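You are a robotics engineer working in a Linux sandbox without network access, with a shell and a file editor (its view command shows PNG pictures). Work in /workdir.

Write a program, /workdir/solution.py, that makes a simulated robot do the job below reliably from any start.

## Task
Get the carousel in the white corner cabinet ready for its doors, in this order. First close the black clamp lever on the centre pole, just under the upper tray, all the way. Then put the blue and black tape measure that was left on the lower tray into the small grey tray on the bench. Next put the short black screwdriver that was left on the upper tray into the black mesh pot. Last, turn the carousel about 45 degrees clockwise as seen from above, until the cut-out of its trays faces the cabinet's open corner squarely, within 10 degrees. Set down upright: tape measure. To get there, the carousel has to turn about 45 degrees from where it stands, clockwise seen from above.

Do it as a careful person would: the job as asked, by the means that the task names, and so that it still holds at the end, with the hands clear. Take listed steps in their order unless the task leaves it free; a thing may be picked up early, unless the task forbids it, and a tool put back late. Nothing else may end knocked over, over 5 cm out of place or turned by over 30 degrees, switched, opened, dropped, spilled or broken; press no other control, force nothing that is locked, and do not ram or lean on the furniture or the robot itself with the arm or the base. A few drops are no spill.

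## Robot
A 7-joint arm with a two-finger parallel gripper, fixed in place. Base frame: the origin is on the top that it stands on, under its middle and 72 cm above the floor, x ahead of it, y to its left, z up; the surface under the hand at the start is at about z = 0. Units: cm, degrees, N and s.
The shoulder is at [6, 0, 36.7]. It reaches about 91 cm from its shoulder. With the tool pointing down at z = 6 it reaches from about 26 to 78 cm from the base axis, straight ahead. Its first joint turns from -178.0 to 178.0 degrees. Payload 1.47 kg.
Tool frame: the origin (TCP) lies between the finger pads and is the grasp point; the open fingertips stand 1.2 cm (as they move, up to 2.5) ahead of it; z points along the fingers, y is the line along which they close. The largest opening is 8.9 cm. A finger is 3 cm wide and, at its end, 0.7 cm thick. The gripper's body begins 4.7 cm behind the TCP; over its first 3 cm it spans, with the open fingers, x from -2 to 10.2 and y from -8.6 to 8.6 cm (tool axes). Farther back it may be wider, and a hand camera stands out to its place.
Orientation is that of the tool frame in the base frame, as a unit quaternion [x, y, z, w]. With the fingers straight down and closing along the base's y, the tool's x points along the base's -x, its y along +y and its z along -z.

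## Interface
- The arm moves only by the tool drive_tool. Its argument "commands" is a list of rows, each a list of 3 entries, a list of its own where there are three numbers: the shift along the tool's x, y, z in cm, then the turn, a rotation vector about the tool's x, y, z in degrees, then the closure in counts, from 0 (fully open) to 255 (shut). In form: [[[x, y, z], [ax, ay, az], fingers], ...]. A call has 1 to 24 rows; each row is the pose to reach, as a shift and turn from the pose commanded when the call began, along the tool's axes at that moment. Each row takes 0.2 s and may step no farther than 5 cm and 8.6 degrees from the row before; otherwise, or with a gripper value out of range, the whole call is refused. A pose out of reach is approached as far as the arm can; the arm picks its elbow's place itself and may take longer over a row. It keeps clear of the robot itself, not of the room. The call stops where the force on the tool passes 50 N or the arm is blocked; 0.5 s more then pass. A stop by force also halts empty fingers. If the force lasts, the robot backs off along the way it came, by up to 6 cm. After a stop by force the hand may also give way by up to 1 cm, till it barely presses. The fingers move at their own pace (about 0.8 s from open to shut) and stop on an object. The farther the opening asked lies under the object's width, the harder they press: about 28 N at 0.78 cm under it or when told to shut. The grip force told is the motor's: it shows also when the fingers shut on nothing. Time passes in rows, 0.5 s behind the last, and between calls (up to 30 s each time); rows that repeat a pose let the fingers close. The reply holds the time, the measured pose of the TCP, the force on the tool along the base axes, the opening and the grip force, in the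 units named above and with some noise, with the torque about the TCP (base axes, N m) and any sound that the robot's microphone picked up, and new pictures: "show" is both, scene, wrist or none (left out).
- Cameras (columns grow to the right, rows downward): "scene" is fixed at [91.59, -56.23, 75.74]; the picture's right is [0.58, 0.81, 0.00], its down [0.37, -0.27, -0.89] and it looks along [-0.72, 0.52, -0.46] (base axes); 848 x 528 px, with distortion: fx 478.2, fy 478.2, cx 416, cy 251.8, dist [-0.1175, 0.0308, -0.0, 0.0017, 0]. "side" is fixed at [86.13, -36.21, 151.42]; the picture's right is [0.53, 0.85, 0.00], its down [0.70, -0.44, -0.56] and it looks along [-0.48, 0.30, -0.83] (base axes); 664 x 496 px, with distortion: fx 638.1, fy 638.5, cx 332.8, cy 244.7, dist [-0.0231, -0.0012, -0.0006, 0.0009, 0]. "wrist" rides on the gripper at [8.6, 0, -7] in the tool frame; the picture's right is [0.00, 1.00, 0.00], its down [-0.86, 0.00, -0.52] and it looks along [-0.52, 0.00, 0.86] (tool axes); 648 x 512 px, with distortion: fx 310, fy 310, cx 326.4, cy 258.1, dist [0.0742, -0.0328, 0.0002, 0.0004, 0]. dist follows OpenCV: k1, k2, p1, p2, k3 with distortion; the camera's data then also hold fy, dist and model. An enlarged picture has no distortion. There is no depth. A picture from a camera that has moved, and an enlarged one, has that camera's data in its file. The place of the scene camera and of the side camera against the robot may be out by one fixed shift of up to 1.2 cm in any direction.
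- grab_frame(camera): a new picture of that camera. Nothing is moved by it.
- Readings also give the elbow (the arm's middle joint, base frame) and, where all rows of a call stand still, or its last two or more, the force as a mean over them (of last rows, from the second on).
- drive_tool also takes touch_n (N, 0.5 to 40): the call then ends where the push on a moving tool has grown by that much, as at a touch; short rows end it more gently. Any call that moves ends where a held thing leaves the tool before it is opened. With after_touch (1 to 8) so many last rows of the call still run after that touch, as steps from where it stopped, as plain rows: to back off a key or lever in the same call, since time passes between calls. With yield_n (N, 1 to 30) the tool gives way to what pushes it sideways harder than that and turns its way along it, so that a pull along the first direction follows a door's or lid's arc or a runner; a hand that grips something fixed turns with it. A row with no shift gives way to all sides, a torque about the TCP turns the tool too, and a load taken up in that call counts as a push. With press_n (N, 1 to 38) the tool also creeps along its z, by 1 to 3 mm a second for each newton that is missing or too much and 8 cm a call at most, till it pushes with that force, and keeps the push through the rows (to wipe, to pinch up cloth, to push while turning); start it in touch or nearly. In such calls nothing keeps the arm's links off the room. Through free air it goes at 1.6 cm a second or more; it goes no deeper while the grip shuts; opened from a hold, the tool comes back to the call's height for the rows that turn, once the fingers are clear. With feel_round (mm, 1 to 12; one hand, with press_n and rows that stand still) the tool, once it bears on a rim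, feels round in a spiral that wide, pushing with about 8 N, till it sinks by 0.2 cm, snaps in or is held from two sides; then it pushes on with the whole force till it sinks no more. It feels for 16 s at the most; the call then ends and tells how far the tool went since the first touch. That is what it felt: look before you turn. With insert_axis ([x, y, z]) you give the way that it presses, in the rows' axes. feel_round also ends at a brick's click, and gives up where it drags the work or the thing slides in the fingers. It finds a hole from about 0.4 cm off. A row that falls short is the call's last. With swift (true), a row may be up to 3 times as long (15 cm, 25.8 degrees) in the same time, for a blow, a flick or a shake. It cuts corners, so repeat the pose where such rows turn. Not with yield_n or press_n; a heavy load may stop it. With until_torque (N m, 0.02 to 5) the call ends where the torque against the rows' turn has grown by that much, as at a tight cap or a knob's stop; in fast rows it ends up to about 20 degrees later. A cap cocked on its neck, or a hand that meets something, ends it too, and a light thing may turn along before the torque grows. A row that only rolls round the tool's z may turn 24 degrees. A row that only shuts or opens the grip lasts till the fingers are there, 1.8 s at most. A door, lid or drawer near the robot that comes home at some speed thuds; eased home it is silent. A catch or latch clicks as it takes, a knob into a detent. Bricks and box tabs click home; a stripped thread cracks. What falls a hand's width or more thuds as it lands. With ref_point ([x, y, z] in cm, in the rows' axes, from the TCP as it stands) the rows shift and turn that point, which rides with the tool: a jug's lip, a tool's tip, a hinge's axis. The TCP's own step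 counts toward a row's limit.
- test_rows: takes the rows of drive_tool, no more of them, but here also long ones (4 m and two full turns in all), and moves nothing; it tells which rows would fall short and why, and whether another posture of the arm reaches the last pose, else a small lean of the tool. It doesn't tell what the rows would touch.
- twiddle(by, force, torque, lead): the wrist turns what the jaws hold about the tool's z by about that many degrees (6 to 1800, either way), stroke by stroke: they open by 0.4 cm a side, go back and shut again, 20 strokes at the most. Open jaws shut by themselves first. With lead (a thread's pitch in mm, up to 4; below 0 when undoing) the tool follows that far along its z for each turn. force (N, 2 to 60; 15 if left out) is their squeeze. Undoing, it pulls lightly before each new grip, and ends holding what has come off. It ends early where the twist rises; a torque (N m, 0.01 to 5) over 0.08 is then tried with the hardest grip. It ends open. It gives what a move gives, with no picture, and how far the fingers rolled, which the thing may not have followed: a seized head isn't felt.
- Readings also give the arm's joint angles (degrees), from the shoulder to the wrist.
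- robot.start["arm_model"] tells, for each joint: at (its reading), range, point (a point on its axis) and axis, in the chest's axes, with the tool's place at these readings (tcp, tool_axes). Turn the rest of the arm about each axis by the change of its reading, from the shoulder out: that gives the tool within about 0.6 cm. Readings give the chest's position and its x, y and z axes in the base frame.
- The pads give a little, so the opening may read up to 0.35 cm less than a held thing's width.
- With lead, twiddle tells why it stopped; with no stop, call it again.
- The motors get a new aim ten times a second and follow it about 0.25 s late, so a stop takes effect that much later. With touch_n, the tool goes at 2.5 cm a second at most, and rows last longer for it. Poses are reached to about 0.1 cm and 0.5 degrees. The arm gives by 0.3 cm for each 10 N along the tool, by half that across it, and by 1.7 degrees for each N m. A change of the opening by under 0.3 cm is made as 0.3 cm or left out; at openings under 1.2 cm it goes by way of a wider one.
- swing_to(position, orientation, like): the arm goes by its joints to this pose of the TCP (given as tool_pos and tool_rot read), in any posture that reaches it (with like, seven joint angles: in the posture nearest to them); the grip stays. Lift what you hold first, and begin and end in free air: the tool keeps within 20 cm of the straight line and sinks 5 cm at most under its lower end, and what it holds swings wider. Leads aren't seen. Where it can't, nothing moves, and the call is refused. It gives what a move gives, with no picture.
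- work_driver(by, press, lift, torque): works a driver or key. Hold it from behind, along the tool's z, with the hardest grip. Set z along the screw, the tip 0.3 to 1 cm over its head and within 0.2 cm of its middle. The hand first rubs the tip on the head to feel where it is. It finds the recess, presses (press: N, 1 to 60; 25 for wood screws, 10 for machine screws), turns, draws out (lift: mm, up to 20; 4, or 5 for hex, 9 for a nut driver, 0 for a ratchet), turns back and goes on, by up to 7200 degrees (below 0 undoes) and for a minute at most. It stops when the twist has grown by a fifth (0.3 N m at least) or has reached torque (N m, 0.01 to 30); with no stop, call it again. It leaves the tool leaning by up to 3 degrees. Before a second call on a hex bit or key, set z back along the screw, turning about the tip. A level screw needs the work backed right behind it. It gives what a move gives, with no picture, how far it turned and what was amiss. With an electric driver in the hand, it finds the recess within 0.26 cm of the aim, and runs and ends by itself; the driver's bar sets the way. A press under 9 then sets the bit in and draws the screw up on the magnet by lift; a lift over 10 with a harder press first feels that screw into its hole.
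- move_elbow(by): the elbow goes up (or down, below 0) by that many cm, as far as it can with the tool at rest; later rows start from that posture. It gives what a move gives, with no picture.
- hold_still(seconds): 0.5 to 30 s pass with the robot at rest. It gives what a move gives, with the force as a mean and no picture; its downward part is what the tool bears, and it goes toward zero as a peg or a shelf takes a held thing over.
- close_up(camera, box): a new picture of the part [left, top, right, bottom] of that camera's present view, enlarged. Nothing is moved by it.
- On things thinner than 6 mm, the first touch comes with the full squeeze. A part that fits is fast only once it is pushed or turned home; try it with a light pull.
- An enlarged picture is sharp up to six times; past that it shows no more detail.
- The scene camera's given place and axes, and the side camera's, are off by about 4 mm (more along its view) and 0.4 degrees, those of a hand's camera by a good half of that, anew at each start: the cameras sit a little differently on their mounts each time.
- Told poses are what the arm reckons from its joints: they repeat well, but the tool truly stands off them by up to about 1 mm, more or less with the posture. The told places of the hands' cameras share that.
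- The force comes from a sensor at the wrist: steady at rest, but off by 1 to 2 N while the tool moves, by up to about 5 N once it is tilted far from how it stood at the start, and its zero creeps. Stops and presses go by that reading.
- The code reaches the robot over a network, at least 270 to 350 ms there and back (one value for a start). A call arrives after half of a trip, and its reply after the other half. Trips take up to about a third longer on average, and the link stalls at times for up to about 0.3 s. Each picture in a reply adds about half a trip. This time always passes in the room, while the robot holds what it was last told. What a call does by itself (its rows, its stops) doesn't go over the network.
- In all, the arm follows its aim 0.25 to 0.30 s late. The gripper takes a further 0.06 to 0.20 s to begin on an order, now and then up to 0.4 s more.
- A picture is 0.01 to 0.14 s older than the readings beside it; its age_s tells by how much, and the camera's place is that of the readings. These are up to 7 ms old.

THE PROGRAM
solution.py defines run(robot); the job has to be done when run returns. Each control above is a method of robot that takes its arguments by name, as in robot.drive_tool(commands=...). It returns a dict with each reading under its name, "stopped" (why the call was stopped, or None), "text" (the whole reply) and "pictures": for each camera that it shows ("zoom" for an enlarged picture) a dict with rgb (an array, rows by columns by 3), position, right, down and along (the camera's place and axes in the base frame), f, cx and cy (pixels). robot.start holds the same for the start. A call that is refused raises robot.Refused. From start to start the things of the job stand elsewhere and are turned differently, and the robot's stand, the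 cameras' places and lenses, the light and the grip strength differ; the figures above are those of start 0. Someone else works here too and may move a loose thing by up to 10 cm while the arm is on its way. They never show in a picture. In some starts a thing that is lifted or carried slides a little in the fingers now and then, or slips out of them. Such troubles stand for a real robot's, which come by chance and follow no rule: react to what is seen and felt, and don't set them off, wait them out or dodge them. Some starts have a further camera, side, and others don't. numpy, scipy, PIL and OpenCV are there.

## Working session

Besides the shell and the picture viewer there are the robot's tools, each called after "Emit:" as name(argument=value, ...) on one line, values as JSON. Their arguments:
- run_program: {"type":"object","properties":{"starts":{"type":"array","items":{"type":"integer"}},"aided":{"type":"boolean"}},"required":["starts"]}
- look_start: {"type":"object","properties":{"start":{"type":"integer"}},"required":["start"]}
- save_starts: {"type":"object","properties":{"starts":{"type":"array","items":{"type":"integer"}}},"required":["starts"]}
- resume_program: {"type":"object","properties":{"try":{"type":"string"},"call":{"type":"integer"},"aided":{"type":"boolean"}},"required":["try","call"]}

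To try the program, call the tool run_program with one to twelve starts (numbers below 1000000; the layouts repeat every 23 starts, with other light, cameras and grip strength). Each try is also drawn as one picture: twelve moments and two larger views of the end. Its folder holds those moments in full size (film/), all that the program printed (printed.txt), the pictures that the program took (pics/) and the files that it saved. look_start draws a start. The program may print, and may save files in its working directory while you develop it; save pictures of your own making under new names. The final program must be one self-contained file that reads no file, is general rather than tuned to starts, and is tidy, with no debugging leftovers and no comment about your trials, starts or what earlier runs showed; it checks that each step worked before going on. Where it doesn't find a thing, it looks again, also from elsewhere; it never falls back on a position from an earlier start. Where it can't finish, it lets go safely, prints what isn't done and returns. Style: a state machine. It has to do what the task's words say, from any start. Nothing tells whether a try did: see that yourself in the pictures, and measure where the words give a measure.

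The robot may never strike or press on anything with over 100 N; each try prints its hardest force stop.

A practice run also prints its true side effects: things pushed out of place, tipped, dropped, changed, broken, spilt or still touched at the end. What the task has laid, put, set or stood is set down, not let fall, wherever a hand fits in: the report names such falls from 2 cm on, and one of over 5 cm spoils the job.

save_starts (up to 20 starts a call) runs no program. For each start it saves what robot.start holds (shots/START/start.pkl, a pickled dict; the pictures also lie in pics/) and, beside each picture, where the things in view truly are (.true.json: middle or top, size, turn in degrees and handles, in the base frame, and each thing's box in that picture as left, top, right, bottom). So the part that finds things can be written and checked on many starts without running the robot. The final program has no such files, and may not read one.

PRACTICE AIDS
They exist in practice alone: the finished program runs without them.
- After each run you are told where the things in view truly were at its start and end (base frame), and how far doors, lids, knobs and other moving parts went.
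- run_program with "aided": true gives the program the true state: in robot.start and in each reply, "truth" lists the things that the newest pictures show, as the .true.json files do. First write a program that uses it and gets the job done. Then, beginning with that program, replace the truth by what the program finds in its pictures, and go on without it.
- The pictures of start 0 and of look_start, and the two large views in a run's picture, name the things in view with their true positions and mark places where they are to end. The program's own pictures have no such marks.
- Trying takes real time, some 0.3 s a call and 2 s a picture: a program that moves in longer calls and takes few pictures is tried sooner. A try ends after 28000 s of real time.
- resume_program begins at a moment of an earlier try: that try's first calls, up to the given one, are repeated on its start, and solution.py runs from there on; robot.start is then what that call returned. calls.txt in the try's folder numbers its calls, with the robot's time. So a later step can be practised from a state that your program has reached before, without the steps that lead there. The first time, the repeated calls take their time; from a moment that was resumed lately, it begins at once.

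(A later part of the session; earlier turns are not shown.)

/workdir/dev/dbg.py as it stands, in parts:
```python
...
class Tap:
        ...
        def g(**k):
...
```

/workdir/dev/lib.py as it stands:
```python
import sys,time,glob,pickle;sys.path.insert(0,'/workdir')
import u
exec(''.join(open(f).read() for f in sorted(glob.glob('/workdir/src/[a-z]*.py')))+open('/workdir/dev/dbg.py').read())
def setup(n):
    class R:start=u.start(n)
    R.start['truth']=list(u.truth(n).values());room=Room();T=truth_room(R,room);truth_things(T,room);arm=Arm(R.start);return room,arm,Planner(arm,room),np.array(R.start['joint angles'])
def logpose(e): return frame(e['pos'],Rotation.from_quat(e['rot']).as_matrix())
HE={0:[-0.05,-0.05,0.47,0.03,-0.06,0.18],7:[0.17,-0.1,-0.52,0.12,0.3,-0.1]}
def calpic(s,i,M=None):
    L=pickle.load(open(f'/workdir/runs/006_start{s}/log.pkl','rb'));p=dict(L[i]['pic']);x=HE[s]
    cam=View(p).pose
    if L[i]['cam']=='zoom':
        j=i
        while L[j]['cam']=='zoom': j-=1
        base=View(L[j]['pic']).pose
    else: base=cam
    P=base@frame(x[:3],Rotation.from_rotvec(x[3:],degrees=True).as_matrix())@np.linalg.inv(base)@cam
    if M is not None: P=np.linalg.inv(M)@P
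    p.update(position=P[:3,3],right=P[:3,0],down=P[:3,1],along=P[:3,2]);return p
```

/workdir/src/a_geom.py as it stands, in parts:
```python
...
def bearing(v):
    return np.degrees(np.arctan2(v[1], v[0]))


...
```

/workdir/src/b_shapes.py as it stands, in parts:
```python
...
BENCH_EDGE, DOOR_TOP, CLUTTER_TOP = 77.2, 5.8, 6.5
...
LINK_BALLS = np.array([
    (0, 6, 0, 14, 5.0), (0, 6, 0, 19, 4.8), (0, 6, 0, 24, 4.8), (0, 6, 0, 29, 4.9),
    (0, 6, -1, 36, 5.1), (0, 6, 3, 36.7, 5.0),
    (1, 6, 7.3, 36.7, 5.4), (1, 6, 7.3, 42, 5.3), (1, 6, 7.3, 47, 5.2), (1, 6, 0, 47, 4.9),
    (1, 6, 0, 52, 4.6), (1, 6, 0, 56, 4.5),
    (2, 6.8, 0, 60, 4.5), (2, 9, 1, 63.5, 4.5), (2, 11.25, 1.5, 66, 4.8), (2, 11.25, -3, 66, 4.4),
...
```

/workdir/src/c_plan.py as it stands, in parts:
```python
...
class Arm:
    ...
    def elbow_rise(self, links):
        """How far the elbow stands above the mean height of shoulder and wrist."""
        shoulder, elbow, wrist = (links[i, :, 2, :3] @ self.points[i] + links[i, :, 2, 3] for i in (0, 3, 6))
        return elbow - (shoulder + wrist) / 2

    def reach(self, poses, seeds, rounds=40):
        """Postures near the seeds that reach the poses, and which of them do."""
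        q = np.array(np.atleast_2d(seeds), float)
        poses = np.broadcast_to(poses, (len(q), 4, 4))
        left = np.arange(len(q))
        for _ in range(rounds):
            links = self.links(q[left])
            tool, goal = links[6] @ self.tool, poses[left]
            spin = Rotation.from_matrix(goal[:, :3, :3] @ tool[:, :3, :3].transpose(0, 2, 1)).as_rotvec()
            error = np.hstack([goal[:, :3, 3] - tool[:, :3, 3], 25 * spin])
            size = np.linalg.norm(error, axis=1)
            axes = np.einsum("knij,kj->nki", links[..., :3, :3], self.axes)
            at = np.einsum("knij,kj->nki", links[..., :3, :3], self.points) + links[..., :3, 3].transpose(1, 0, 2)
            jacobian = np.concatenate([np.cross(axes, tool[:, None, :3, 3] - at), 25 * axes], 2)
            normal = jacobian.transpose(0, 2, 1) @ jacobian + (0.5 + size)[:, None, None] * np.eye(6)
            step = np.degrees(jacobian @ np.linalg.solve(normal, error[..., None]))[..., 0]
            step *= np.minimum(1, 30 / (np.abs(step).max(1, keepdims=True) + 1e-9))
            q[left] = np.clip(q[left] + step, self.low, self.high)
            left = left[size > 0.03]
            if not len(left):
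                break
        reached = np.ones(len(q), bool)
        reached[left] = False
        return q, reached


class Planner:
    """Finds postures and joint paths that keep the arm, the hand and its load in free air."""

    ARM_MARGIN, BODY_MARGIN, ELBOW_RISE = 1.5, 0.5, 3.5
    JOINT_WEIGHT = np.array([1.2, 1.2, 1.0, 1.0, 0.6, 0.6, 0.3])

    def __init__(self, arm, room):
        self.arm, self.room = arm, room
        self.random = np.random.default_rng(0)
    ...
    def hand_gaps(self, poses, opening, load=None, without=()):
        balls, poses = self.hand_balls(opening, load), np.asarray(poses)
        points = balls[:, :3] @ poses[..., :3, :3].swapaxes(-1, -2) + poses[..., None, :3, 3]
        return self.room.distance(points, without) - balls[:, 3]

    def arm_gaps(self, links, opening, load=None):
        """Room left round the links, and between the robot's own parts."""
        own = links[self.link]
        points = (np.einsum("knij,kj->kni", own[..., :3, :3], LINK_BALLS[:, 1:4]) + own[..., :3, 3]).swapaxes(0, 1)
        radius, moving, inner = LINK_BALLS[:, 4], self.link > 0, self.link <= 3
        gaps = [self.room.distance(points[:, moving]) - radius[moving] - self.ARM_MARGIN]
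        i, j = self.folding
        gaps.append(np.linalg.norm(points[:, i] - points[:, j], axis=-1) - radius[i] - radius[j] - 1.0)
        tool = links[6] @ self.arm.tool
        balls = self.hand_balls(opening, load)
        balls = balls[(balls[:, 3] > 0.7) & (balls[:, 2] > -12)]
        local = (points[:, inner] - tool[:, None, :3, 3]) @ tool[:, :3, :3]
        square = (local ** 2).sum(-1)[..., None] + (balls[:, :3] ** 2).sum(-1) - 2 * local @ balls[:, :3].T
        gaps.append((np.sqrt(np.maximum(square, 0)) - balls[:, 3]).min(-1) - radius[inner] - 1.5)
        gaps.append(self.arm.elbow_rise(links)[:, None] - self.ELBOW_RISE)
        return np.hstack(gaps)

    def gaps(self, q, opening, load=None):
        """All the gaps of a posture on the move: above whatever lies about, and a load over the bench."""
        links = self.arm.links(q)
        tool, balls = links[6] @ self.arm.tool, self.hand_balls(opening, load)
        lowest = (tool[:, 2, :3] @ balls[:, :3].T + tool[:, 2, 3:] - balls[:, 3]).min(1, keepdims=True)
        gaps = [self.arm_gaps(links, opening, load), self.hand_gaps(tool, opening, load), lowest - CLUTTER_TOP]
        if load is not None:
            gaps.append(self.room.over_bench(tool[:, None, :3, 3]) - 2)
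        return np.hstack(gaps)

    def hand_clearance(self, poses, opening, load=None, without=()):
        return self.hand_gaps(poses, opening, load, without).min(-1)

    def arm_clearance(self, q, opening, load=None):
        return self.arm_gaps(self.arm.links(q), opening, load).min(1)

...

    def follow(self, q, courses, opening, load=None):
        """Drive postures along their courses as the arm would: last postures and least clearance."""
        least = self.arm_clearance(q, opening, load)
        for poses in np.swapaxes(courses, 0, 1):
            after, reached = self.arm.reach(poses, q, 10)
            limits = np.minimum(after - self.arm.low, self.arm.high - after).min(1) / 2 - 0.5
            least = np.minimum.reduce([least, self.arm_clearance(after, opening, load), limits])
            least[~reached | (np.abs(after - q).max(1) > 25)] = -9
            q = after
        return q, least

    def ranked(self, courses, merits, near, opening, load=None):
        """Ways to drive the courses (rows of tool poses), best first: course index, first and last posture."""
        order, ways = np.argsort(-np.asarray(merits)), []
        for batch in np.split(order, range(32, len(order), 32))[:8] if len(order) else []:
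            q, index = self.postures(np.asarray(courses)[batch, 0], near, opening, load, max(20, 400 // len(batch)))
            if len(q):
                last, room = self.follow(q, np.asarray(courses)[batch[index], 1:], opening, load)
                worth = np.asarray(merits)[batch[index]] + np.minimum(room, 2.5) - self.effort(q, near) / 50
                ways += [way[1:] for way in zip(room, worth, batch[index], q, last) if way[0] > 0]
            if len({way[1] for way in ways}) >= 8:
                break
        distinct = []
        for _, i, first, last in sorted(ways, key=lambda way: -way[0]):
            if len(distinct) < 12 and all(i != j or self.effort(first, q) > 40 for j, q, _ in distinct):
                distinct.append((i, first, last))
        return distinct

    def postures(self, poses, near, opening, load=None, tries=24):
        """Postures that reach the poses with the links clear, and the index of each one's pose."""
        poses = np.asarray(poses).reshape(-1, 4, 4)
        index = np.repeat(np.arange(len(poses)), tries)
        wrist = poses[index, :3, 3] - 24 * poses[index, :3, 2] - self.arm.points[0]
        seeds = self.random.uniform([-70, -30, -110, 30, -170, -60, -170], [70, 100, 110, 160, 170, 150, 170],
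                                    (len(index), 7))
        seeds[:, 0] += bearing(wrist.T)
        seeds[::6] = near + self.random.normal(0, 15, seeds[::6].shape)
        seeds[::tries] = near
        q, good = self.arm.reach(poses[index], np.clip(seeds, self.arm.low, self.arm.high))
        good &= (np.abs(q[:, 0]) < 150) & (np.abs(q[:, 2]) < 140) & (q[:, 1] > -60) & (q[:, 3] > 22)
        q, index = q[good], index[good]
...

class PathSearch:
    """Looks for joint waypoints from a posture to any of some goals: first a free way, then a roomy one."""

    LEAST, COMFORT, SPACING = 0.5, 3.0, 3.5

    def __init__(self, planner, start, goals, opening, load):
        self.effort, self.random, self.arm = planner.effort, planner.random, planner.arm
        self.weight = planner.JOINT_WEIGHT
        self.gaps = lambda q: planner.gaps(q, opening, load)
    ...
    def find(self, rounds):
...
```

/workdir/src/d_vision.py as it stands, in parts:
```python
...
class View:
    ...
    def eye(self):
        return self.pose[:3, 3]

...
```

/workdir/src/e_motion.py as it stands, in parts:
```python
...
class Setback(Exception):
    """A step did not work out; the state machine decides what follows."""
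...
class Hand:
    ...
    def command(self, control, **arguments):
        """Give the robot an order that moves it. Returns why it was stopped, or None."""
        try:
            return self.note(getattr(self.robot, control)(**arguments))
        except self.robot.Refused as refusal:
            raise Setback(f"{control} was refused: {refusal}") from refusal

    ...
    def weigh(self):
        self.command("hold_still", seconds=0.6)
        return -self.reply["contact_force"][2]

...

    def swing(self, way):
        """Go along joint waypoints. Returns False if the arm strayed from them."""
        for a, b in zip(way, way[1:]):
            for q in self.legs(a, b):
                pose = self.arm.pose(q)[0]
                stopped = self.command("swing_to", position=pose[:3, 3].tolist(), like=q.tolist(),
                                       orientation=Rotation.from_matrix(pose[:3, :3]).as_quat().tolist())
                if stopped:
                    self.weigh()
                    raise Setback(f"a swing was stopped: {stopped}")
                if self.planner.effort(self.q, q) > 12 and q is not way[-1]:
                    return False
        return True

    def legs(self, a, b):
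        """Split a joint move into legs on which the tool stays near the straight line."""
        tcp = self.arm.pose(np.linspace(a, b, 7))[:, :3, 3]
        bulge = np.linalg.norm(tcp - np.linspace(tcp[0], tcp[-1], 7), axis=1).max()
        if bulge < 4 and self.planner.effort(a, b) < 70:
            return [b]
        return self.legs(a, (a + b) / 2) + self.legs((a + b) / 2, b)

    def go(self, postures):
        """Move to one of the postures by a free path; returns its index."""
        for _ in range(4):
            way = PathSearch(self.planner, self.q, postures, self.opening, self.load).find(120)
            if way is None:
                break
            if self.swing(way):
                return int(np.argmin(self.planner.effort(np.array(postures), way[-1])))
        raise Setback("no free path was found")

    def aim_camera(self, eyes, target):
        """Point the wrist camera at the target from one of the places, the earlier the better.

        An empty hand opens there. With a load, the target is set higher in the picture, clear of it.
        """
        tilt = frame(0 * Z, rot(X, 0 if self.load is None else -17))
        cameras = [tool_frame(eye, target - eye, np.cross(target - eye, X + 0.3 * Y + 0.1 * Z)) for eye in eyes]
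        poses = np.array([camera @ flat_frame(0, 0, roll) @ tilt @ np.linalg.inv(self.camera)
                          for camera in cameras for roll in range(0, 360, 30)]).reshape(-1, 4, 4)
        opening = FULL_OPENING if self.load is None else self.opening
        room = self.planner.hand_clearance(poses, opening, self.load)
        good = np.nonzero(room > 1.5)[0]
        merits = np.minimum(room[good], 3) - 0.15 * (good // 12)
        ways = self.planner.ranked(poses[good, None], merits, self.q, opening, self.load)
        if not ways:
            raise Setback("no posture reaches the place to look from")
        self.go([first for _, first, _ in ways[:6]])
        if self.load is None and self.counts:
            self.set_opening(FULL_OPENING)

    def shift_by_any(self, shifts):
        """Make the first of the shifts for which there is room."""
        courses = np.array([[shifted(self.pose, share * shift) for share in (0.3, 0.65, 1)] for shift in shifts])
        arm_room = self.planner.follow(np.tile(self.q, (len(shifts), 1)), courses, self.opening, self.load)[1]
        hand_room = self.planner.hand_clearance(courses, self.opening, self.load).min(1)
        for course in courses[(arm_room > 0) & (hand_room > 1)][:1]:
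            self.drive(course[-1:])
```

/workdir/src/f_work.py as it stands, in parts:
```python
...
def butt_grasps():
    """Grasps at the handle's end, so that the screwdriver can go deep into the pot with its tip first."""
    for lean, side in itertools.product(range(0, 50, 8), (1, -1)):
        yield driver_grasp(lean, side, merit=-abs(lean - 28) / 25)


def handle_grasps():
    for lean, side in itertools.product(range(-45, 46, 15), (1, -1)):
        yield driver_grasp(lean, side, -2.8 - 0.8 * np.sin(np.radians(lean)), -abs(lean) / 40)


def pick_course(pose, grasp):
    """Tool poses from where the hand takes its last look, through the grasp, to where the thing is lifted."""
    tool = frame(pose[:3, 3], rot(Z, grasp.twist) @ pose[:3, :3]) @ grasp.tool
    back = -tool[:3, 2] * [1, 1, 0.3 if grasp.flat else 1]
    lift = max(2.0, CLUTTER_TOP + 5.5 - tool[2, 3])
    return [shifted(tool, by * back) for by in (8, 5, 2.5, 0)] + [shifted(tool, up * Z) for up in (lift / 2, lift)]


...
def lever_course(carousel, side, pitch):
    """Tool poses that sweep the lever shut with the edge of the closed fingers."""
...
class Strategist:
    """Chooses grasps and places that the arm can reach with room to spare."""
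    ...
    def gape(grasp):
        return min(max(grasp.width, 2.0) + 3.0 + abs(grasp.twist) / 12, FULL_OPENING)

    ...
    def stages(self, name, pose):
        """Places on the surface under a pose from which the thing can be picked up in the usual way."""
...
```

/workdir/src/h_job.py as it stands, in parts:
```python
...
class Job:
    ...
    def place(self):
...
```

```bash
cd /workdir; python3 - <<'E'
p='src/c_plan.py';s=open(p).read()
old=s[s.index("    def reach(self"):s.index("class Planner:")]
new='''    def jacobian(self, links):
        """For each joint, the tool's shift and (weighted) turn per radian."""
        tcp = (links[6] @ self.tool)[:, None, :3, 3]
        axes = np.einsum("knij,kj->nki", links[..., :3, :3], self.axes)
        at = np.einsum("knij,kj->nki", links[..., :3, :3], self.points) + links[..., :3, 3].transpose(1, 0, 2)
        return np.concatenate([np.cross(axes, tcp - at), 25 * axes], 2)

    def self_motion(self, q):
        """The way in which the joints can move while the tool stands still."""
        return np.linalg.svd(self.jacobian(self.links(q)))[0][:, :, 6]

    def reach(self, poses, seeds, rounds=40):
        """Postures near the seeds that reach the poses, and which of them do."""
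        q = np.array(np.atleast_2d(seeds), float)
        poses = np.broadcast_to(poses, (len(q), 4, 4))
        left = np.arange(len(q))
        for _ in range(rounds):
            links = self.links(q[left])
            tool, goal, jacobian = links[6] @ self.tool, poses[left], self.jacobian(links)
            spin = Rotation.from_matrix(goal[:, :3, :3] @ tool[:, :3, :3].transpose(0, 2, 1)).as_rotvec()
            error = np.hstack([goal[:, :3, 3] - tool[:, :3, 3], 25 * spin])
            size = np.linalg.norm(error, axis=1)
            normal = jacobian.transpose(0, 2, 1) @ jacobian + (0.5 + size)[:, None, None] * np.eye(6)
            step = np.degrees(jacobian @ np.linalg.solve(normal, error[..., None]))[..., 0]
            step *= np.minimum(1, 30 / (np.abs(step).max(1, keepdims=True) + 1e-9))
            q[left] = np.clip(q[left] + step, self.low, self.high)
            left = left[size > 0.03]
            if not len(left):
                break
        reached = np.ones(len(q), bool)
        reached[left] = False
        return q, reached


'''
s=s.replace(old,new)
old=s[s.index("    def follow(self"):s.index("class PathSearch:")]
new='''    def follow(self, q, courses, opening, load=None):
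        """Drive postures along their courses as the arm would: first and last postures, and the least clearance."""
        passed, least = [], np.full(len(q), np.inf)
        for poses in np.swapaxes(courses, 0, 1):
            after, reached = self.arm.reach(poses, q, 10)
            limits = np.minimum(after - self.arm.low, self.arm.high - after).min(1) / 2 - 0.5
            least = np.minimum.reduce([least, self.arm_clearance(after, opening, load), limits])
            least[~reached | (np.abs(after - q).max(1) > 30)] = -99
            passed.append(q := after)
        return passed[0], passed[-1], least

    def ease(self, q, courses, opening, load):
        """Like follow, but where room is short the elbow is first moved to a better place."""
        first, last, room = self.follow(q, courses, opening, load)
        for step in (24, 24, 12, 6, 3):
            tight = np.nonzero((room < 2) & (room > -step / 2))[0]
            tight = tight[np.argsort(-room[tight])[:100]]
            if len(tight):
                move = step * self.arm.self_motion(first[tight])
                for seeds in (first[tight] + move, first[tight] - move):
                    tried = self.follow(seeds, courses[tight], opening, load)
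                    better = tried[2] > room[tight]
                    for best, new in zip((first, last, room), tried):
                        best[tight[better]] = new[better]
        return first, last, room

    def ranked(self, courses, merits, near, opening, load=None):
        """Ways to drive the courses (rows of tool poses), best first: course index, first and last posture."""
        courses, merits, ways = np.asarray(courses), np.asarray(merits), []
        order = np.argsort(-merits)
        for batch in np.split(order, range(32, len(order), 32))[:12] if len(order) else []:
            index = np.repeat(batch, max(24, 500 // len(batch)))
            q, good = self.postures(courses[index, 0], near)
            if good.any():
                first, last, room = self.ease(q[good], courses[index[good]], opening, load)
                worth = merits[index[good]] + 1.5 * np.minimum(room, 2) - self.effort(first, near) / 50
                ways += [way[1:] for way in zip(room, worth, index[good], first, last) if way[0] > 0]
            if len({way[1] for way in ways}) >= 8:
                break
        distinct = []
        for _, i, first, last in sorted(ways, key=lambda way: -way[0]):
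            if len(distinct) < 12 and all(i != j or self.effort(first, q) > 40 for j, q, _ in distinct):
                distinct.append((i, first, last))
        return distinct

    def postures(self, poses, near):
        """A posture for each pose, from a random start or from one near a given posture, and which of them are sound."""
        wrist = poses[:, :3, 3] - 24 * poses[:, :3, 2] - self.arm.points[0]
        seeds = self.random.uniform([-80, -30, -110, 30, -170, -80, -170], [70, 100, 120, 160, 170, 150, 170],
                                    (len(poses), 7))
        seeds[:, 0] += bearing(wrist.T)
        seeds[::6] = near + self.random.normal(0, 1, seeds[::6].shape) * self.random.uniform(0, 25, (len(seeds[::6]), 1))
        q, good = self.arm.reach(poses, np.clip(seeds, self.arm.low, self.arm.high))
        return q, good & (np.abs(q[:, 0]) < 150) & (np.abs(q[:, 2]) < 150) & (q[:, 1] > -60) & (q[:, 3] > 22)


'''
s=s.replace(old,new)
open(p,'w').write(s)

p='src/e_motion.py';s=open(p).read()
old=s[s.index("    def swing(self, way):"):s.index("    def aim_camera")]
new='''    def swing(self, way):
        """Go along joint waypoints. Returns False if the arm strayed from them."""
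        for a, b in zip(way, way[1:]):
            for q in self.legs(a, b):
                pose = self.arm.pose(q)[0]
                stopped = self.command("swing_to", position=pose[:3, 3].tolist(), like=q.tolist(),
                                       orientation=Rotation.from_matrix(pose[:3, :3]).as_quat().tolist())
                if stopped:
                    self.weigh()
                    raise Setback(f"a swing was stopped: {stopped}")
                if self.planner.effort(self.q, q) > 14:
                    return False
        return True

    def legs(self, a, b):
        """Split a joint move into legs that keep the tool near the straight line, and are safe with another elbow."""
        poses, effort = self.arm.pose(np.linspace(a, b, 7)), self.planner.effort(a, b)
        tcp = poses[:, :3, 3]
        if effort < 70 and np.linalg.norm(tcp - np.linspace(tcp[0], tcp[-1], 7), axis=1).max() < 4:
            kept = self.arm.reach(poses[-1], a)[0][0]
            others = np.linspace(a, self.arm.reach(poses[-1], [kept, 2 * b - kept])[0], 9)[2:].reshape(-1, 7)
            arm_room = self.planner.arm_gaps(self.arm.links(others), self.opening, self.load)[:, :-1].min()
            hand_room = self.planner.hand_clearance(self.arm.pose(others), self.opening, self.load).min()
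            if self.planner.effort(kept, b) < 6 or min(arm_room + 0.7, hand_room) > 0:
                return [b]
        return self.legs(a, (a + b) / 2) + self.legs((a + b) / 2, b)

    def go(self, postures):
        """Move to one of the postures by a free path; returns its index."""
        for _ in range(4):
            way = PathSearch(self.planner, self.q, postures, self.opening, self.load).find(120)
            if way is None:
                break
            if self.swing(way):
                return int(np.argmin(self.planner.effort(np.array(postures), way[-1])))
        raise Setback("no free path was found")

'''
s=s.replace(old,new)
s=s.replace("courses, self.opening, self.load)[1]","courses, self.opening, self.load)[2]")
open(p,'w').write(s)
E
cd dev; cat > g9.py <<'E'
from lib import *
from multiprocessing import Pool
cv2.setNumThreads(1)
def one(n):
    room,arm,pl,q0=setup(n);t0=time.time()
    opts=[(side,pitch) for side in (100,90,80,70,60,50,40) for pitch in (-28,-24,-20,-16,-8,0)]
    courses=np.array([lever_course(room.carousel,*o) for o in opts])
    r=np.minimum(pl.hand_clearance(courses[:,0],0),pl.hand_clearance(courses,0,None,["lever","hub"]).min(1));good=np.nonzero(r>.5)[0]
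    ways=pl.ranked(courses[good],np.minimum(r[good],2),q0,0)
    return '%2d %d %.1fs '%(n,len(ways),time.time()-t0)+' '.join('%s %.1f/%.1f q5 %d;'%(opts[good[i]],r[good[i]],pl.follow(f[None],courses[good[i]][None],0)[2][0],f[4]) for i,f,l in ways[:5])
for r in Pool(2).imap(one,range(23)): print(r)
E
OMP_NUM_THREADS=1 python3 g9.py; OMP_NUM_THREADS=1 python3 g8.py driver tape
```

```text
 0 6 1.3s (40, -20) 2.7/0.7 q5 138; (40, -24) 2.4/0.3 q5 139; (100, -16) 1.4/0.7 q5 50; (100, -8) 1.8/0.4 q5 33; (90, 0) 1.5/0.3 q5 -122;
 1 7 1.3s (100, -8) 1.8/1.0 q5 26; (40, -20) 2.7/0.6 q5 130; (40, -24) 2.4/0.3 q5 128; (80, 0) 1.5/0.3 q5 -123; (80, -16) 2.0/0.1 q5 66;
 2 3 0.6s (100, -8) 1.8/0.7 q5 29; (100, -16) 1.4/0.6 q5 49; (80, -16) 1.6/0.0 q5 79;
 3 5 1.2s (100, -16) 1.4/0.7 q5 50; (100, -8) 1.8/0.4 q5 33; (60, -20) 2.3/0.2 q5 123; (90, 0) 1.5/0.2 q5 -124; (80, -16) 2.0/0.0 q5 89;
 4 4 0.7s (100, -16) 1.4/0.7 q5 51; (100, -8) 1.8/0.4 q5 32; (90, 0) 1.5/0.3 q5 -123; (80, -16) 2.0/0.0 q5 89;
 5 7 1.3s (60, -24) 2.1/1.0 q5 114; (100, -8) 1.8/0.8 q5 29; (100, -16) 1.4/0.6 q5 48; (60, -20) 2.3/0.2 q5 117; (80, -16) 2.0/0.1 q5 79;
 6 5 0.7s (100, -16) 1.4/0.7 q5 55; (100, -8) 1.8/0.4 q5 33; (90, 0) 1.5/0.2 q5 -124; (90, -16) 1.7/0.0 q5 71; (80, -16) 1.4/0.1 q5 89;
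 7 4 0.6s (40, -24) 2.4/1.1 q5 125; (40, -20) 2.7/0.6 q5 130; (80, 0) 1.5/0.3 q5 -123; (50, -20) 1.4/0.4 q5 122;
 8 4 0.7s (100, -16) 1.4/0.7 q5 51; (90, 0) 1.5/0.3 q5 -123; (80, -16) 2.0/0.1 q5 89; (90, -16) 1.7/0.0 q5 73;
 9 3 1.2s (100, -8) 1.8/0.3 q5 34; (90, 0) 1.5/0.3 q5 -123; (80, -16) 2.0/0.1 q5 89;
10 4 0.7s (100, -8) 1.8/1.1 q5 25; (80, 0) 1.5/0.4 q5 -123; (80, -16) 1.6/0.1 q5 76; (90, -16) 1.7/0.0 q5 44;
11 3 1.2s (100, -8) 1.8/0.8 q5 28; (100, -16) 1.4/0.6 q5 48; (80, -16) 2.0/0.0 q5 79;
12 6 1.2s (60, -24) 0.8/1.3 q5 117; (100, -16) 1.4/0.7 q5 50; (100, -8) 1.8/0.3 q5 34; (90, 0) 1.5/0.2 q5 -124; (80, -16) 2.0/0.1 q5 89;
13 2 1.2s (100, -16) 1.4/0.7 q5 52; (100, -8) 1.8/0.0 q5 37;
14 2 1.2s (90, 0) 1.5/1.1 q5 -112; (80, -16) 2.0/0.0 q5 94;
15 4 1.2s (40, -24) 2.4/0.6 q5 138; (40, -20) 2.7/0.7 q5 138; (100, -8) 1.8/0.4 q5 33; (90, 0) 1.5/0.3 q5 -122;
16 6 1.3s (60, -24) 2.0/1.3 q5 105; (50, -24) 0.9/1.3 q5 118; (60, -20) 2.3/0.5 q5 110; (80, 0) 1.5/0.4 q5 -124; (100, -16) 1.4/0.2 q5 45;
17 6 0.7s (80, 0) 1.5/0.4 q5 -123; (100, -16) 1.4/0.2 q5 45; (80, -16) 2.0/0.0 q5 67; (70, -16) 2.3/0.0 q5 94; (90, -16) 1.7/0.0 q5 45;
18 4 1.3s (90, 0) 1.5/1.2 q5 -133; (100, -16) 1.4/0.7 q5 51; (100, -8) 1.8/0.4 q5 32; (80, -16) 2.0/0.0 q5 84;
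19 4 1.3s (100, -16) 1.4/0.7 q5 51; (100, -8) 1.8/0.4 q5 33; (40, -20) 2.7/0.2 q5 140; (90, 0) 1.5/0.2 q5 -122;
20 7 1.3s (40, -20) 1.6/0.8 q5 138; (100, -16) 1.4/0.6 q5 54; (50, -24) 0.5/1.3 q5 128; (60, -24) 0.6/1.3 q5 118; (40, -24) 0.7/1.1 q5 134;
21 5 0.7s (80, 0) 1.5/0.3 q5 -123; (100, -16) 1.4/0.2 q5 45; (80, -16) 2.0/0.1 q5 66; (90, -16) 1.7/0.0 q5 45; (60, -20) 0.8/0.5 q5 110;
22 6 1.3s (60, -24) 2.1/0.7 q5 120; (100, -16) 1.4/0.7 q5 53; (100, -8) 1.8/0.4 q5 34; (90, 0) 1.5/0.2 q5 -122; (60, -20) 2.3/0.1 q5 123;
 0 driver (24 -8) yaw  -51 | w4 tw0 lean 30 cam-1 gap 0.9 -> tool 30 STAGED| w4 tw0 lean 24 cam+1 gap 1.0 -> tool 59 gap 0.62 tip 2.1 4.7s
 1 driver (21 -13) yaw  152 | w4 tw0 lean 15 cam+1 gap 1.0 -> tool 15 STAGED| w4 tw0 lean 24 cam+1 gap 1.0 -> tool 49 gap 0.64 tip 2.1 4.4s
 2 driver (26 -1) yaw   32 | w4 tw0 lean 30 cam+1 gap 0.9 -> tool 30 STAGED| w4 tw0 lean 24 cam+1 gap 1.0 -> tool 59 gap 0.62 tip 2.1 4.3s
 3 driver (18 -2) yaw  160 | w4 tw0 lean 24 cam-1 gap 1.0 -> tool 49 gap 0.64 tip 2.1 1.9s
 4 driver (16 -9) yaw -166 | w4 tw0 lean 32 cam+1 gap 0.9 -> tool 51 gap 0.58 tip 2.1 2.0s
 5 driver (34 -4) yaw  -59 | w4 tw0 lean 40 cam+1 gap 0.4 -> tool 43 gap 0.84 tip 2.6 2.0s
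 6 driver (17 -2) yaw -146 | w4 tw0 lean 32 cam+1 gap 0.9 -> tool 51 gap 0.58 tip 2.1 1.8s
 7 driver (12 -11) yaw -129 | w4 tw0 lean 40 cam+1 gap 0.9 -> tool 43 gap 0.84 tip 2.6 2.4s
 8 driver (29 -3) yaw   87 | w4 tw0 lean 16 cam-1 gap 1.0 -> tool 57 gap 0.68 tip 2.1 2.0s
 9 driver (27 -0) yaw  -56 | w4 tw0 lean 30 cam-1 gap 0.9 -> tool 30 STAGED| w4 tw0 lean 24 cam+1 gap 1.0 -> tool 49 gap 0.64 tip 2.1 4.0s
10 driver (16 2) yaw   66  FAIL 1.0s
11 driver (27 -10) yaw  106 | w4 tw0 lean 45 cam+1 gap 0.9 -> tool 45 STAGED| w4 tw0 lean 24 cam+1 gap 1.0 -> tool 49 gap 0.64 tip 2.1 4.1s
12 driver (26 -15) yaw -103 | w4 tw0 lean 40 cam+1 gap 0.9 -> tool 43 gap 0.84 tip 2.6 2.2s
13 driver (25 -10) yaw -129 | w4 tw0 lean 32 cam+1 gap 0.9 -> tool 61 gap 0.71 tip 2.6 2.4s
14 driver (19 -11) yaw  -35 | w4 tw0 lean 30 cam-1 gap 0.9 -> tool 30 STAGED| w4 tw0 lean 24 cam-1 gap 1.0 -> tool 59 gap 0.62 tip 2.1 5.0s
15 driver (35 -1) yaw  -63 | w4 tw0 lean 0 cam+1 gap 0.9 -> tool 63 gap 0.71 tip 2.6 2.3s
16 driver (27 -12) yaw -115 | w4 tw0 lean 24 cam+1 gap 1.0 -> tool 49 gap 0.64 tip 2.1 2.0s
17 driver (22 4) yaw   55 | w4 tw0 lean 30 cam+1 gap 0.4 -> tool 30 STAGED| w4 tw0 lean 24 cam+1 gap 1.0 -> tool 49 gap 0.64 tip 2.1 4.6s
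18 driver (28 -13) yaw -100 | w4 tw0 lean 40 cam+1 gap 0.9 -> tool 43 gap 0.82 tip 2.6 2.3s
19 driver (18 -1) yaw -145 | w4 tw0 lean 32 cam+1 gap 0.9 -> tool 51 gap 0.58 tip 2.1 1.9s
20 driver (13 -14) yaw -152 | w4 tw0 lean 40 cam+1 gap 0.9 -> tool 43 gap 0.82 tip 2.6 2.3s
21 driver (17 -6) yaw -138 | w4 tw0 lean 32 cam+1 gap 0.9 -> tool 51 gap 0.58 tip 2.1 1.7s
22 driver (21 -5) yaw   37 | w4 tw0 lean 30 cam+1 gap 0.9 -> tool 30 STAGED| w4 tw0 lean 24 cam+1 gap 1.0 -> tool 49 gap 0.64 tip 2.1 4.3s
 0 tape (34 -0) yaw -142 | w3 tw0 lean 52 cam+1 gap 1.1 -> tool 52 gap 1.36 tip 3.7 2.4s
 1 tape (34 -1) yaw -152 | w3 tw0 lean 52 cam+1 gap 1.1 -> tool 52 gap 1.36 tip 3.7 2.6s
 2 tape (15 -3) yaw   12 | w3 tw0 lean 60 cam+1 gap 1.2 -> tool 60 gap 0.66 tip 3.6 5.6s
 3 tape (32 -13) yaw  164 | w3 tw22 lean 52 cam-1 gap 1.1 -> tool 52 gap 0.61 tip 3.7 7.3s
 4 tape (24 -11) yaw -101 | w3 tw0 lean 60 cam+1 gap 1.1 -> tool 60 gap 0.41 tip 3.7 2.8s
 5 tape (30 -15) yaw   29 | w3 tw0 lean 52 cam+1 gap 0.6 -> tool 52 gap 1.36 tip 3.7 5.4s
 6 tape (23 -4) yaw  -42 | w7 tw0 lean 52 cam+1 gap 0.7 -> tool 52 gap 0.28 tip 3.6 8.1s
 7 tape (16 1) yaw  170 | w3 tw0 lean 60 cam+1 gap 0.4 -> tool 60 gap 1.01 tip 3.7 3.1s
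 8 tape (21 -11) yaw   36 | w3 tw0 lean 60 cam+1 gap 1.1 -> tool 60 gap 0.41 tip 3.6 4.0s
 9 tape (26 -3) yaw -179 | w3 tw0 lean 52 cam+1 gap 1.1 -> tool 52 gap 1.04 tip 3.6 4.0s
10 tape (22 -5) yaw  104 | w7 tw0 lean 52 cam+1 gap 0.7 -> tool 52 gap 0.28 tip 3.6 5.2s
11 tape (33 -7) yaw  135 | w3 tw0 lean 60 cam+1 gap 1.1 -> tool 60 gap 0.41 tip 3.6 6.5s
12 tape (13 -7) yaw  -92 | w3 tw11 lean 52 cam+1 gap 0.7 -> tool 52 gap 1.26 tip 3.7 9.6s
13 tape (31 -7) yaw   78 | w3 tw-11 lean 52 cam+1 gap 1.1 -> tool 52 gap 1.01 tip 3.6 7.5s
14 tape (26 -7) yaw -108 | w3 tw-22 lean 60 cam+1 gap 1.0 -> tool 60 gap 0.41 tip 3.7 5.8s
15 tape (29 2) yaw  162 | w3 tw0 lean 45 cam+1 gap 0.9 -> tool 45 gap 1.72 tip 3.7 3.6s
16 tape (17 -12) yaw -154 | w3 tw0 lean 60 cam+1 gap 1.1 -> tool 60 gap 0.41 tip 3.7 2.8s
17 tape (20 -10) yaw  180 | w3 tw0 lean 60 cam+1 gap 1.1 -> tool 60 gap 0.41 tip 3.7 4.3s
18 tape (28 -3) yaw  138 | w7 tw0 lean 52 cam+1 gap 0.8 -> tool 52 gap 1.14 tip 3.7 4.4s
19 tape (31 -1) yaw   24 | w3 tw0 lean 45 cam+1 gap 0.8 -> tool 45 gap 0.99 tip 3.7 4.4s
20 tape (12 -4) yaw -120 | w3 tw-11 lean 60 cam+1 gap 0.9 -> tool 60 gap 1.01 tip 3.7 5.6s
21 tape (20 -10) yaw   29 | w3 tw0 lean 60 cam+1 gap 1.1 -> tool 60 gap 1.00 tip 3.6 3.6s
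22 tape (26 -15) yaw  101 | w3 tw-11 lean 60 cam+1 gap 1.1 -> tool 60 gap 0.66 tip 3.6 3.4s
```

```bash
cd /workdir/dev; cat > g10.py <<'E'
from lib import *
np.set_printoptions(suppress=True,linewidth=220,precision=1)
for n in (4,10):
  room,arm,pl,q0=setup(n);room.things={}
  for o in [(100,-16),(100,-8),(90,0),(80,0),(60,-24),(40,-24),(40,-20)]:
    c=np.array([lever_course(room.carousel,*o)]);ways=pl.ranked(c,[0],q0,0)
    if not ways: print(o,'none');continue
    q=ways[0][1][None];out=''
    for p in c[0]:
        q=arm.reach(p,q)[0];g=pl.arm_gaps(arm.links(q),0)[0];out+=' %.1f(%d)'%(g.min(),g.argmin())
    print(n,o,ways[0][1].round(),ways[0][2].round(),out,len(g))
print(LINK_BALLS[6:,:].shape)
E
OMP_NUM_THREADS=1 python3 g10.py; grep -n "def lever_course" -A10 ../src/f_work.py | head -3; grep -h "lever" ../runs/01[01]*/printed.txt | head -20
```

```text
4 (100, -16) [  3.  81.  75. 117.  55.  41. 126.] [ 16.  85.  68.  88.  46.  54. 138.]  0.7(17) 1.6(17) 1.6(24) 0.9(24) 0.7(24) 1.1(24) 1.1(20) 1.1(20) 1.4(20) 175
4 (100, -8) [ -1.  88.  82. 121.  33.  26. 145.] [ 12.  90.  77.  92.  27.  43. 151.]  0.5(22) 0.6(174) 0.8(174) 1.0(174) 1.1(174) 1.2(174) 1.2(174) 1.1(174) 1.1(174) 175
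4 (90, 0) [  13.   80.   65.  103. -123.  -32.  -57.] [  38.   85.   48.   54. -127.  -57.  -35.]  1.4(24) 2.2(174) 2.3(22) 1.9(22) 2.1(22) 2.1(174) 1.5(174) 1.0(174) 0.3(174) 175
(80, 0) none
4 (60, -24) [  1.  87.  73. 130. 118.  49.  50.] [ 10.  88.  70. 109. 107.  46.  68.]  1.7(19) 2.4(174) 2.5(174) 2.1(24) 1.5(24) 1.3(24) 1.4(24) 1.7(24) 1.8(24) 175
4 (40, -24) [ 10.  84.  67. 136. 136.  77.  30.] [ 15.  84.  65. 115. 132.  68.  44.]  1.7(18) 1.2(24) 1.1(24) 1.7(24) 1.5(24) 1.3(24) 1.5(24) 1.8(24) 2.2(24) 175
4 (40, -20) [  6.  89.  71. 137. 139.  70.  24.] [ 12.  88.  69. 116. 134.  60.  38.]  0.8(19) 1.1(174) 1.5(174) 1.8(174) 2.1(174) 2.3(174) 2.6(174) 2.7(174) 2.7(174) 175
10 (100, -16) [-13.  79.  74. 123.  45.  49. 134.] [  2.  85.  69.  93.  39.  60. 143.]  0.3(17) 1.1(17) 1.7(24) 0.9(24) 0.7(24) 0.6(20) 0.2(20) 0.3(20) 0.6(20) 175
10 (100, -8) [-17.  86.  80. 127.  26.  37. 151.] [ -2.  89.  76.  97.  22.  51. 155.]  1.1(17) 1.6(174) 1.7(174) 1.7(174) 1.6(174) 1.5(174) 1.4(174) 1.3(174) 1.1(174) 175
(90, 0) none
10 (80, 0) [ -10.   84.   68.  120. -125.  -25.  -63.] [  12.   81.   56.   84. -126.  -45.  -49.]  0.4(174) 0.7(174) 1.1(174) 1.0(22) 0.4(22) 0.6(22) 1.5(22) 2.4(15) 1.7(15) 175
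10 (60, -24) [-18.  82.  71. 140. 107.  47.  63.] [ -6.  84.  68. 117.  97.  47.  78.]  1.6(18) 2.7(18) 3.1(24) 2.1(24) 1.5(24) 1.3(24) 1.4(24) 1.7(24) 1.6(24) 175
10 (40, -24) [-11.  79.  66. 146. 127.  70.  37.] [ -2.  81.  64. 124. 124.  64.  50.]  1.3(19) 1.2(24) 1.1(24) 1.7(24) 1.5(24) 1.3(24) 1.5(24) 1.8(24) 2.2(24) 175
10 (40, -20) [-16.  88.  70. 147. 131.  59.  29.] [ -7.  89.  70. 125. 125.  52.  42.]  0.7(19) 1.0(174) 1.3(174) 1.5(174) 1.7(174) 1.8(174) 2.0(174) 2.1(174) 2.1(174) 175
(26, 5)
77:def lever_course(carousel, side, pitch):
78-    """Tool poses that sweep the lever shut with the edge of the closed fingers."""
79-    outward = carousel[:3, :3] @ heading(LEVER_BEARING)grep: ../runs/01[01]*/printed.txt: No such file or directory
```

```bash
cd /workdir; python3 - <<'E'
p='src/c_plan.py';s=open(p).read()
s=s.replace('''        gaps.append(self.arm.elbow_rise(links)[:, None] - self.ELBOW_RISE)
        return np.hstack(gaps)
''','''        return np.hstack(gaps)

    def elbow_gap(self, links):
        """A swing only ends with the elbow up."""
        return 2 * (self.arm.elbow_rise(links) - self.ELBOW_RISE)
''')
s=s.replace('''        gaps = [self.arm_gaps(links, opening, load), self.hand_gaps(tool, opening, load), lowest - CLUTTER_TOP]
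''','''        gaps = [self.arm_gaps(links, opening, load), self.hand_gaps(tool, opening, load), lowest - CLUTTER_TOP,
                self.elbow_gap(links)[:, None]]
''')
s=s.replace('''        return passed[0], passed[-1], least
''','''        return passed[0], passed[-1], np.minimum(least, self.elbow_gap(self.arm.links(passed[0])))
''')
open(p,'w').write(s)
p='src/e_motion.py';s=open(p).read()
s=s.replace("self.planner.arm_gaps(self.arm.links(others), self.opening, self.load)[:, :-1].min()","self.planner.arm_clearance(others, self.opening, self.load).min()")
open(p,'w').write(s)
E
cd dev; sed -i 's/for side in (100,90,80,70,60,50,40) for pitch in (-28,-24,-20,-16,-8,0)/for side in (100,95,90,85,80,60,50,40) for pitch in (-24,-20,-16,-12,-8,-4,0,3)/' g9.py;  OMP_NUM_THREADS=1 python3 g9.py
cat > g11.py <<'E'
from lib import *
np.set_printoptions(suppress=True,linewidth=220,precision=1)
room,arm,pl,q0=setup(10);room.lever_opening=0;S=Strategist(pl);P=room.things['driver']
for g in list(butt_grasps())+list(handle_grasps()):
    c=np.array(pick_course(P,g));G=pl.hand_gaps(c[:4],S.gape(g));w=pl.ranked(c[None],[0],q0,8.9)
    print('%.0f %+d'%(np.degrees(np.arccos(-c[3][2,2])),np.sign(c[3][2,0])),G.min(1),G.argmin(1),len(w))
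print(len(list(S.stages('driver',P))))
E
python3 g11.py
```

```text
 0 11 1.5s (90, 0) 1.5/0.8 q5 -133; (40, -24) 2.4/0.2 q5 138; (100, -16) 1.4/0.7 q5 50; (100, -8) 1.8/0.5 q5 32; (85, 0) 1.5/0.3 q5 -109;
 1 9 1.5s (100, -8) 1.8/1.2 q5 24; (85, 0) 1.5/1.4 q5 -138; (90, -12) 1.9/0.9 q5 46; (100, -4) 1.9/0.3 q5 16; (85, -12) 2.1/0.2 q5 56;
 2 9 1.5s (95, -12) 1.8/1.3 q5 40; (100, -12) 1.6/1.2 q5 38; (85, 0) 1.5/1.1 q5 -126; (60, 0) 1.5/0.9 q5 -22; (90, -12) 1.9/0.6 q5 50;
 3 10 1.6s (90, 0) 1.5/0.8 q5 -131; (100, -16) 1.4/0.7 q5 50; (100, -8) 1.8/0.5 q5 32; (85, 0) 1.5/0.3 q5 -109; (60, -20) 2.3/0.2 q5 123;
 4 11 1.5s (100, -12) 1.6/1.0 q5 46; (90, 0) 1.5/0.8 q5 -133; (100, -16) 1.4/0.7 q5 55; (100, -8) 1.8/0.4 q5 33; (85, 0) 1.5/0.3 q5 -111;
 5 12 1.5s (85, 0) 1.5/1.1 q5 -125; (100, -8) 1.8/0.9 q5 27; (90, -12) 1.9/0.5 q5 50; (60, -20) 2.3/0.3 q5 117; (90, 0) 1.5/0.4 q5 -143;
 6 10 1.5s (95, -12) 1.8/0.7 q5 48; (100, -16) 1.4/0.7 q5 53; (85, 0) 1.5/0.3 q5 -111; (95, -16) 1.5/0.3 q5 58; (90, -12) 1.9/0.0 q5 58;
 7 9 0.8s (40, -24) 2.4/1.1 q5 124; (100, -8) 1.8/1.2 q5 23; (85, 0) 1.5/1.3 q5 -137; (60, 0) 1.5/1.1 q5 -31; (95, -8) 2.0/0.8 q5 27;
 8 12 1.4s (100, -12) 1.6/0.9 q5 46; (90, 0) 1.5/0.8 q5 -133; (100, -16) 1.4/0.7 q5 55; (60, -4) 1.9/0.4 q5 -29; (100, -8) 1.8/0.5 q5 32;
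 9 10 1.5s (90, 0) 1.5/0.9 q5 -132; (95, -12) 1.8/0.8 q5 47; (100, -16) 1.4/0.7 q5 55; (100, -12) 1.6/0.4 q5 49; (85, 0) 1.5/0.3 q5 -110;
10 10 0.8s (95, -12) 1.8/1.6 q5 36; (85, 0) 1.5/1.3 q5 -138; (95, -8) 2.0/0.8 q5 27; (100, -8) 1.8/0.9 q5 27; (100, -12) 1.6/0.8 q5 35;
11 10 1.5s (85, 0) 1.5/1.1 q5 -125; (100, -8) 1.8/0.9 q5 27; (90, -12) 1.9/0.5 q5 50; (90, 0) 1.5/0.4 q5 -143; (80, -16) 2.0/0.0 q5 84;
12 11 1.5s (90, 0) 1.5/0.9 q5 -133; (95, -12) 1.8/0.8 q5 48; (60, -4) 1.9/0.4 q5 -29; (100, -16) 1.4/0.7 q5 50; (100, -12) 1.6/0.5 q5 49;
13 7 1.5s (90, 0) 1.5/0.7 q5 -122; (100, -12) 1.6/0.6 q5 54; (100, -16) 1.4/0.7 q5 60; (95, -16) 1.5/0.2 q5 58; (100, -8) 1.8/0.1 q5 37;
14 9 1.5s (90, 0) 1.5/1.1 q5 -113; (95, -16) 1.5/0.2 q5 55; (100, -12) 1.6/0.8 q5 49; (100, -16) 1.4/0.7 q5 49; (100, -8) 1.8/0.2 q5 34;
15 7 1.5s (40, -24) 2.4/0.6 q5 138; (90, 0) 1.5/0.8 q5 -131; (100, -8) 1.8/0.4 q5 33; (95, -16) 1.5/0.2 q5 63; (90, -12) 1.9/0.0 q5 58;
16 12 1.5s (95, -12) 1.8/1.5 q5 35; (60, -24) 2.0/1.3 q5 104; (85, 0) 1.5/1.3 q5 -138; (60, 0) 1.5/1.1 q5 -31; (100, -12) 1.6/0.8 q5 34;
17 11 0.8s (95, -12) 1.8/1.5 q5 35; (100, -8) 1.8/1.2 q5 24; (90, -12) 1.9/1.2 q5 42; (100, -12) 1.6/0.8 q5 34; (60, -4) 1.9/0.2 q5 -41;
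18 10 1.5s (100, -16) 1.4/0.7 q5 47; (95, -16) 1.5/0.2 q5 54; (90, 0) 1.5/1.2 q5 -133; (95, -12) 1.8/1.0 q5 44; (85, 0) 1.5/0.5 q5 -119;
19 9 1.5s (90, 0) 1.5/0.8 q5 -133; (100, -16) 1.4/0.7 q5 50; (100, -8) 1.8/0.5 q5 32; (85, 0) 1.5/0.3 q5 -109; (95, -16) 1.5/0.3 q5 54;
20 12 1.6s (90, 0) 1.5/0.9 q5 -132; (40, -20) 1.6/0.9 q5 138; (100, -16) 1.4/0.6 q5 55; (100, -12) 1.6/0.5 q5 49; (60, -24) 0.6/1.3 q5 117;
21 10 0.8s (95, -12) 1.8/1.5 q5 35; (100, -8) 1.8/1.2 q5 24; (90, -12) 1.9/1.1 q5 42; (100, -12) 1.6/0.8 q5 34; (60, -4) 1.9/0.2 q5 -41;
22 12 1.5s (100, -12) 1.6/1.4 q5 41; (90, 0) 1.5/0.8 q5 -131; (60, -4) 1.9/0.4 q5 -29; (50, -20) 2.5/0.5 q5 132; (100, -16) 1.4/0.7 q5 50;
0 -1 [4.7 3.1 2.  0.9] [ 0 18 33 18] 0
0 +1 [4.7 3.1 2.  0.9] [ 0 37 22 18] 0
8 -1 [4.7 3.6 2.2 1. ] [32 18 18 22] 0
8 +1 [4.6 3.6 2.2 1. ] [ 1 37 37 18] 0
16 -1 [4.4 4.  2.3 1. ] [32 18 26 22] 0
16 +1 [4.4 4.  2.3 1. ] [47 37 41 18] 0
24 -1 [4.5 4.2 2.4 1. ] [32 41 41 22] 0
24 +1 [4.5 4.2 2.4 1. ] [47 26 26 18] 0
32 -1 [5.1 4.3 2.4 0.9] [32 41 26 22] 0
32 +1 [5.1 4.3 2.4 0.9] [47 26 26 18] 0
40 -1 [5.9 4.2 2.4 0.7] [32 26 26  4] 0
40 +1 [5.9 4.2 2.4 0.9] [47 41 41 18] 0
48 -1 [ 4.3  2.3  0.6 -1.1] [4 4 4 4] 0
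48 +1 [6.2 4.1 2.3 0.8] [18 41 26 18] 0
45 +1 [ 2.   0.1  0.2 -0.4] [18 18 20  2] 2
45 -1 [ 2.   0.1  0.2 -0.2] [37 37 39 45] 2
30 +1 [3.2 1.1 0.9 0.4] [18 18 19 29] 0
30 -1 [3.2 1.1 0.9 0. ] [37 37 38  4] 0
15 +1 [4.2 1.9 1.4 1. ] [18 18 19 18] 0
15 -1 [4.2 1.9 1.4 1. ] [37 37 38 22] 0
0 -1 [4.7 2.5 1.8 0.9] [ 0 18 18 18] 0
0 +1 [4.7 2.5 1.8 0.9] [ 0 37 37 18] 0
15 -1 [4.5 3.4 2.  1. ] [32 18 18 22] 0
15 +1 [4.5 3.4 2.  1. ] [47 37 37 18] 0
30 -1 [4.7 3.9 2.2 0.9] [32 22 37 22] 0
30 +1 [4.7 3.9 2.2 0.9] [47 18 18 18] 0
45 -1 [ 5.3  3.1  1.4 -0.4] [4 4 4 4] 0
45 +1 [6.  3.8 2.1 0.9] [47 18 18 18] 0
159
```

```bash
cd /workdir/dev; cat > v23.py <<'E'
from lib import *
L=pickle.load(open(sys.argv[1]+'/log.pkl','rb'));T=[]
for i,e in enumerate(L):
    if sys.argv[2] in e['tag']:
        print(i,e['tag'],e['cam'],e['n']);T.append(cv2.resize(np.ascontiguousarray(e['pic']['rgb'][...,::-1]),(486,384)))
T=T[:9]
while len(T)%3: T.append(T[0]*0)
cv2.imwrite('../m.png',np.vstack([np.hstack(T[i:i+3]) for i in range(0,len(T),3)]))
E
python3 v23.py ../runs/013_start0 "confirm pot"
```

```text
33 confirm pot wrist 132
37 confirm pot wrist 139
```

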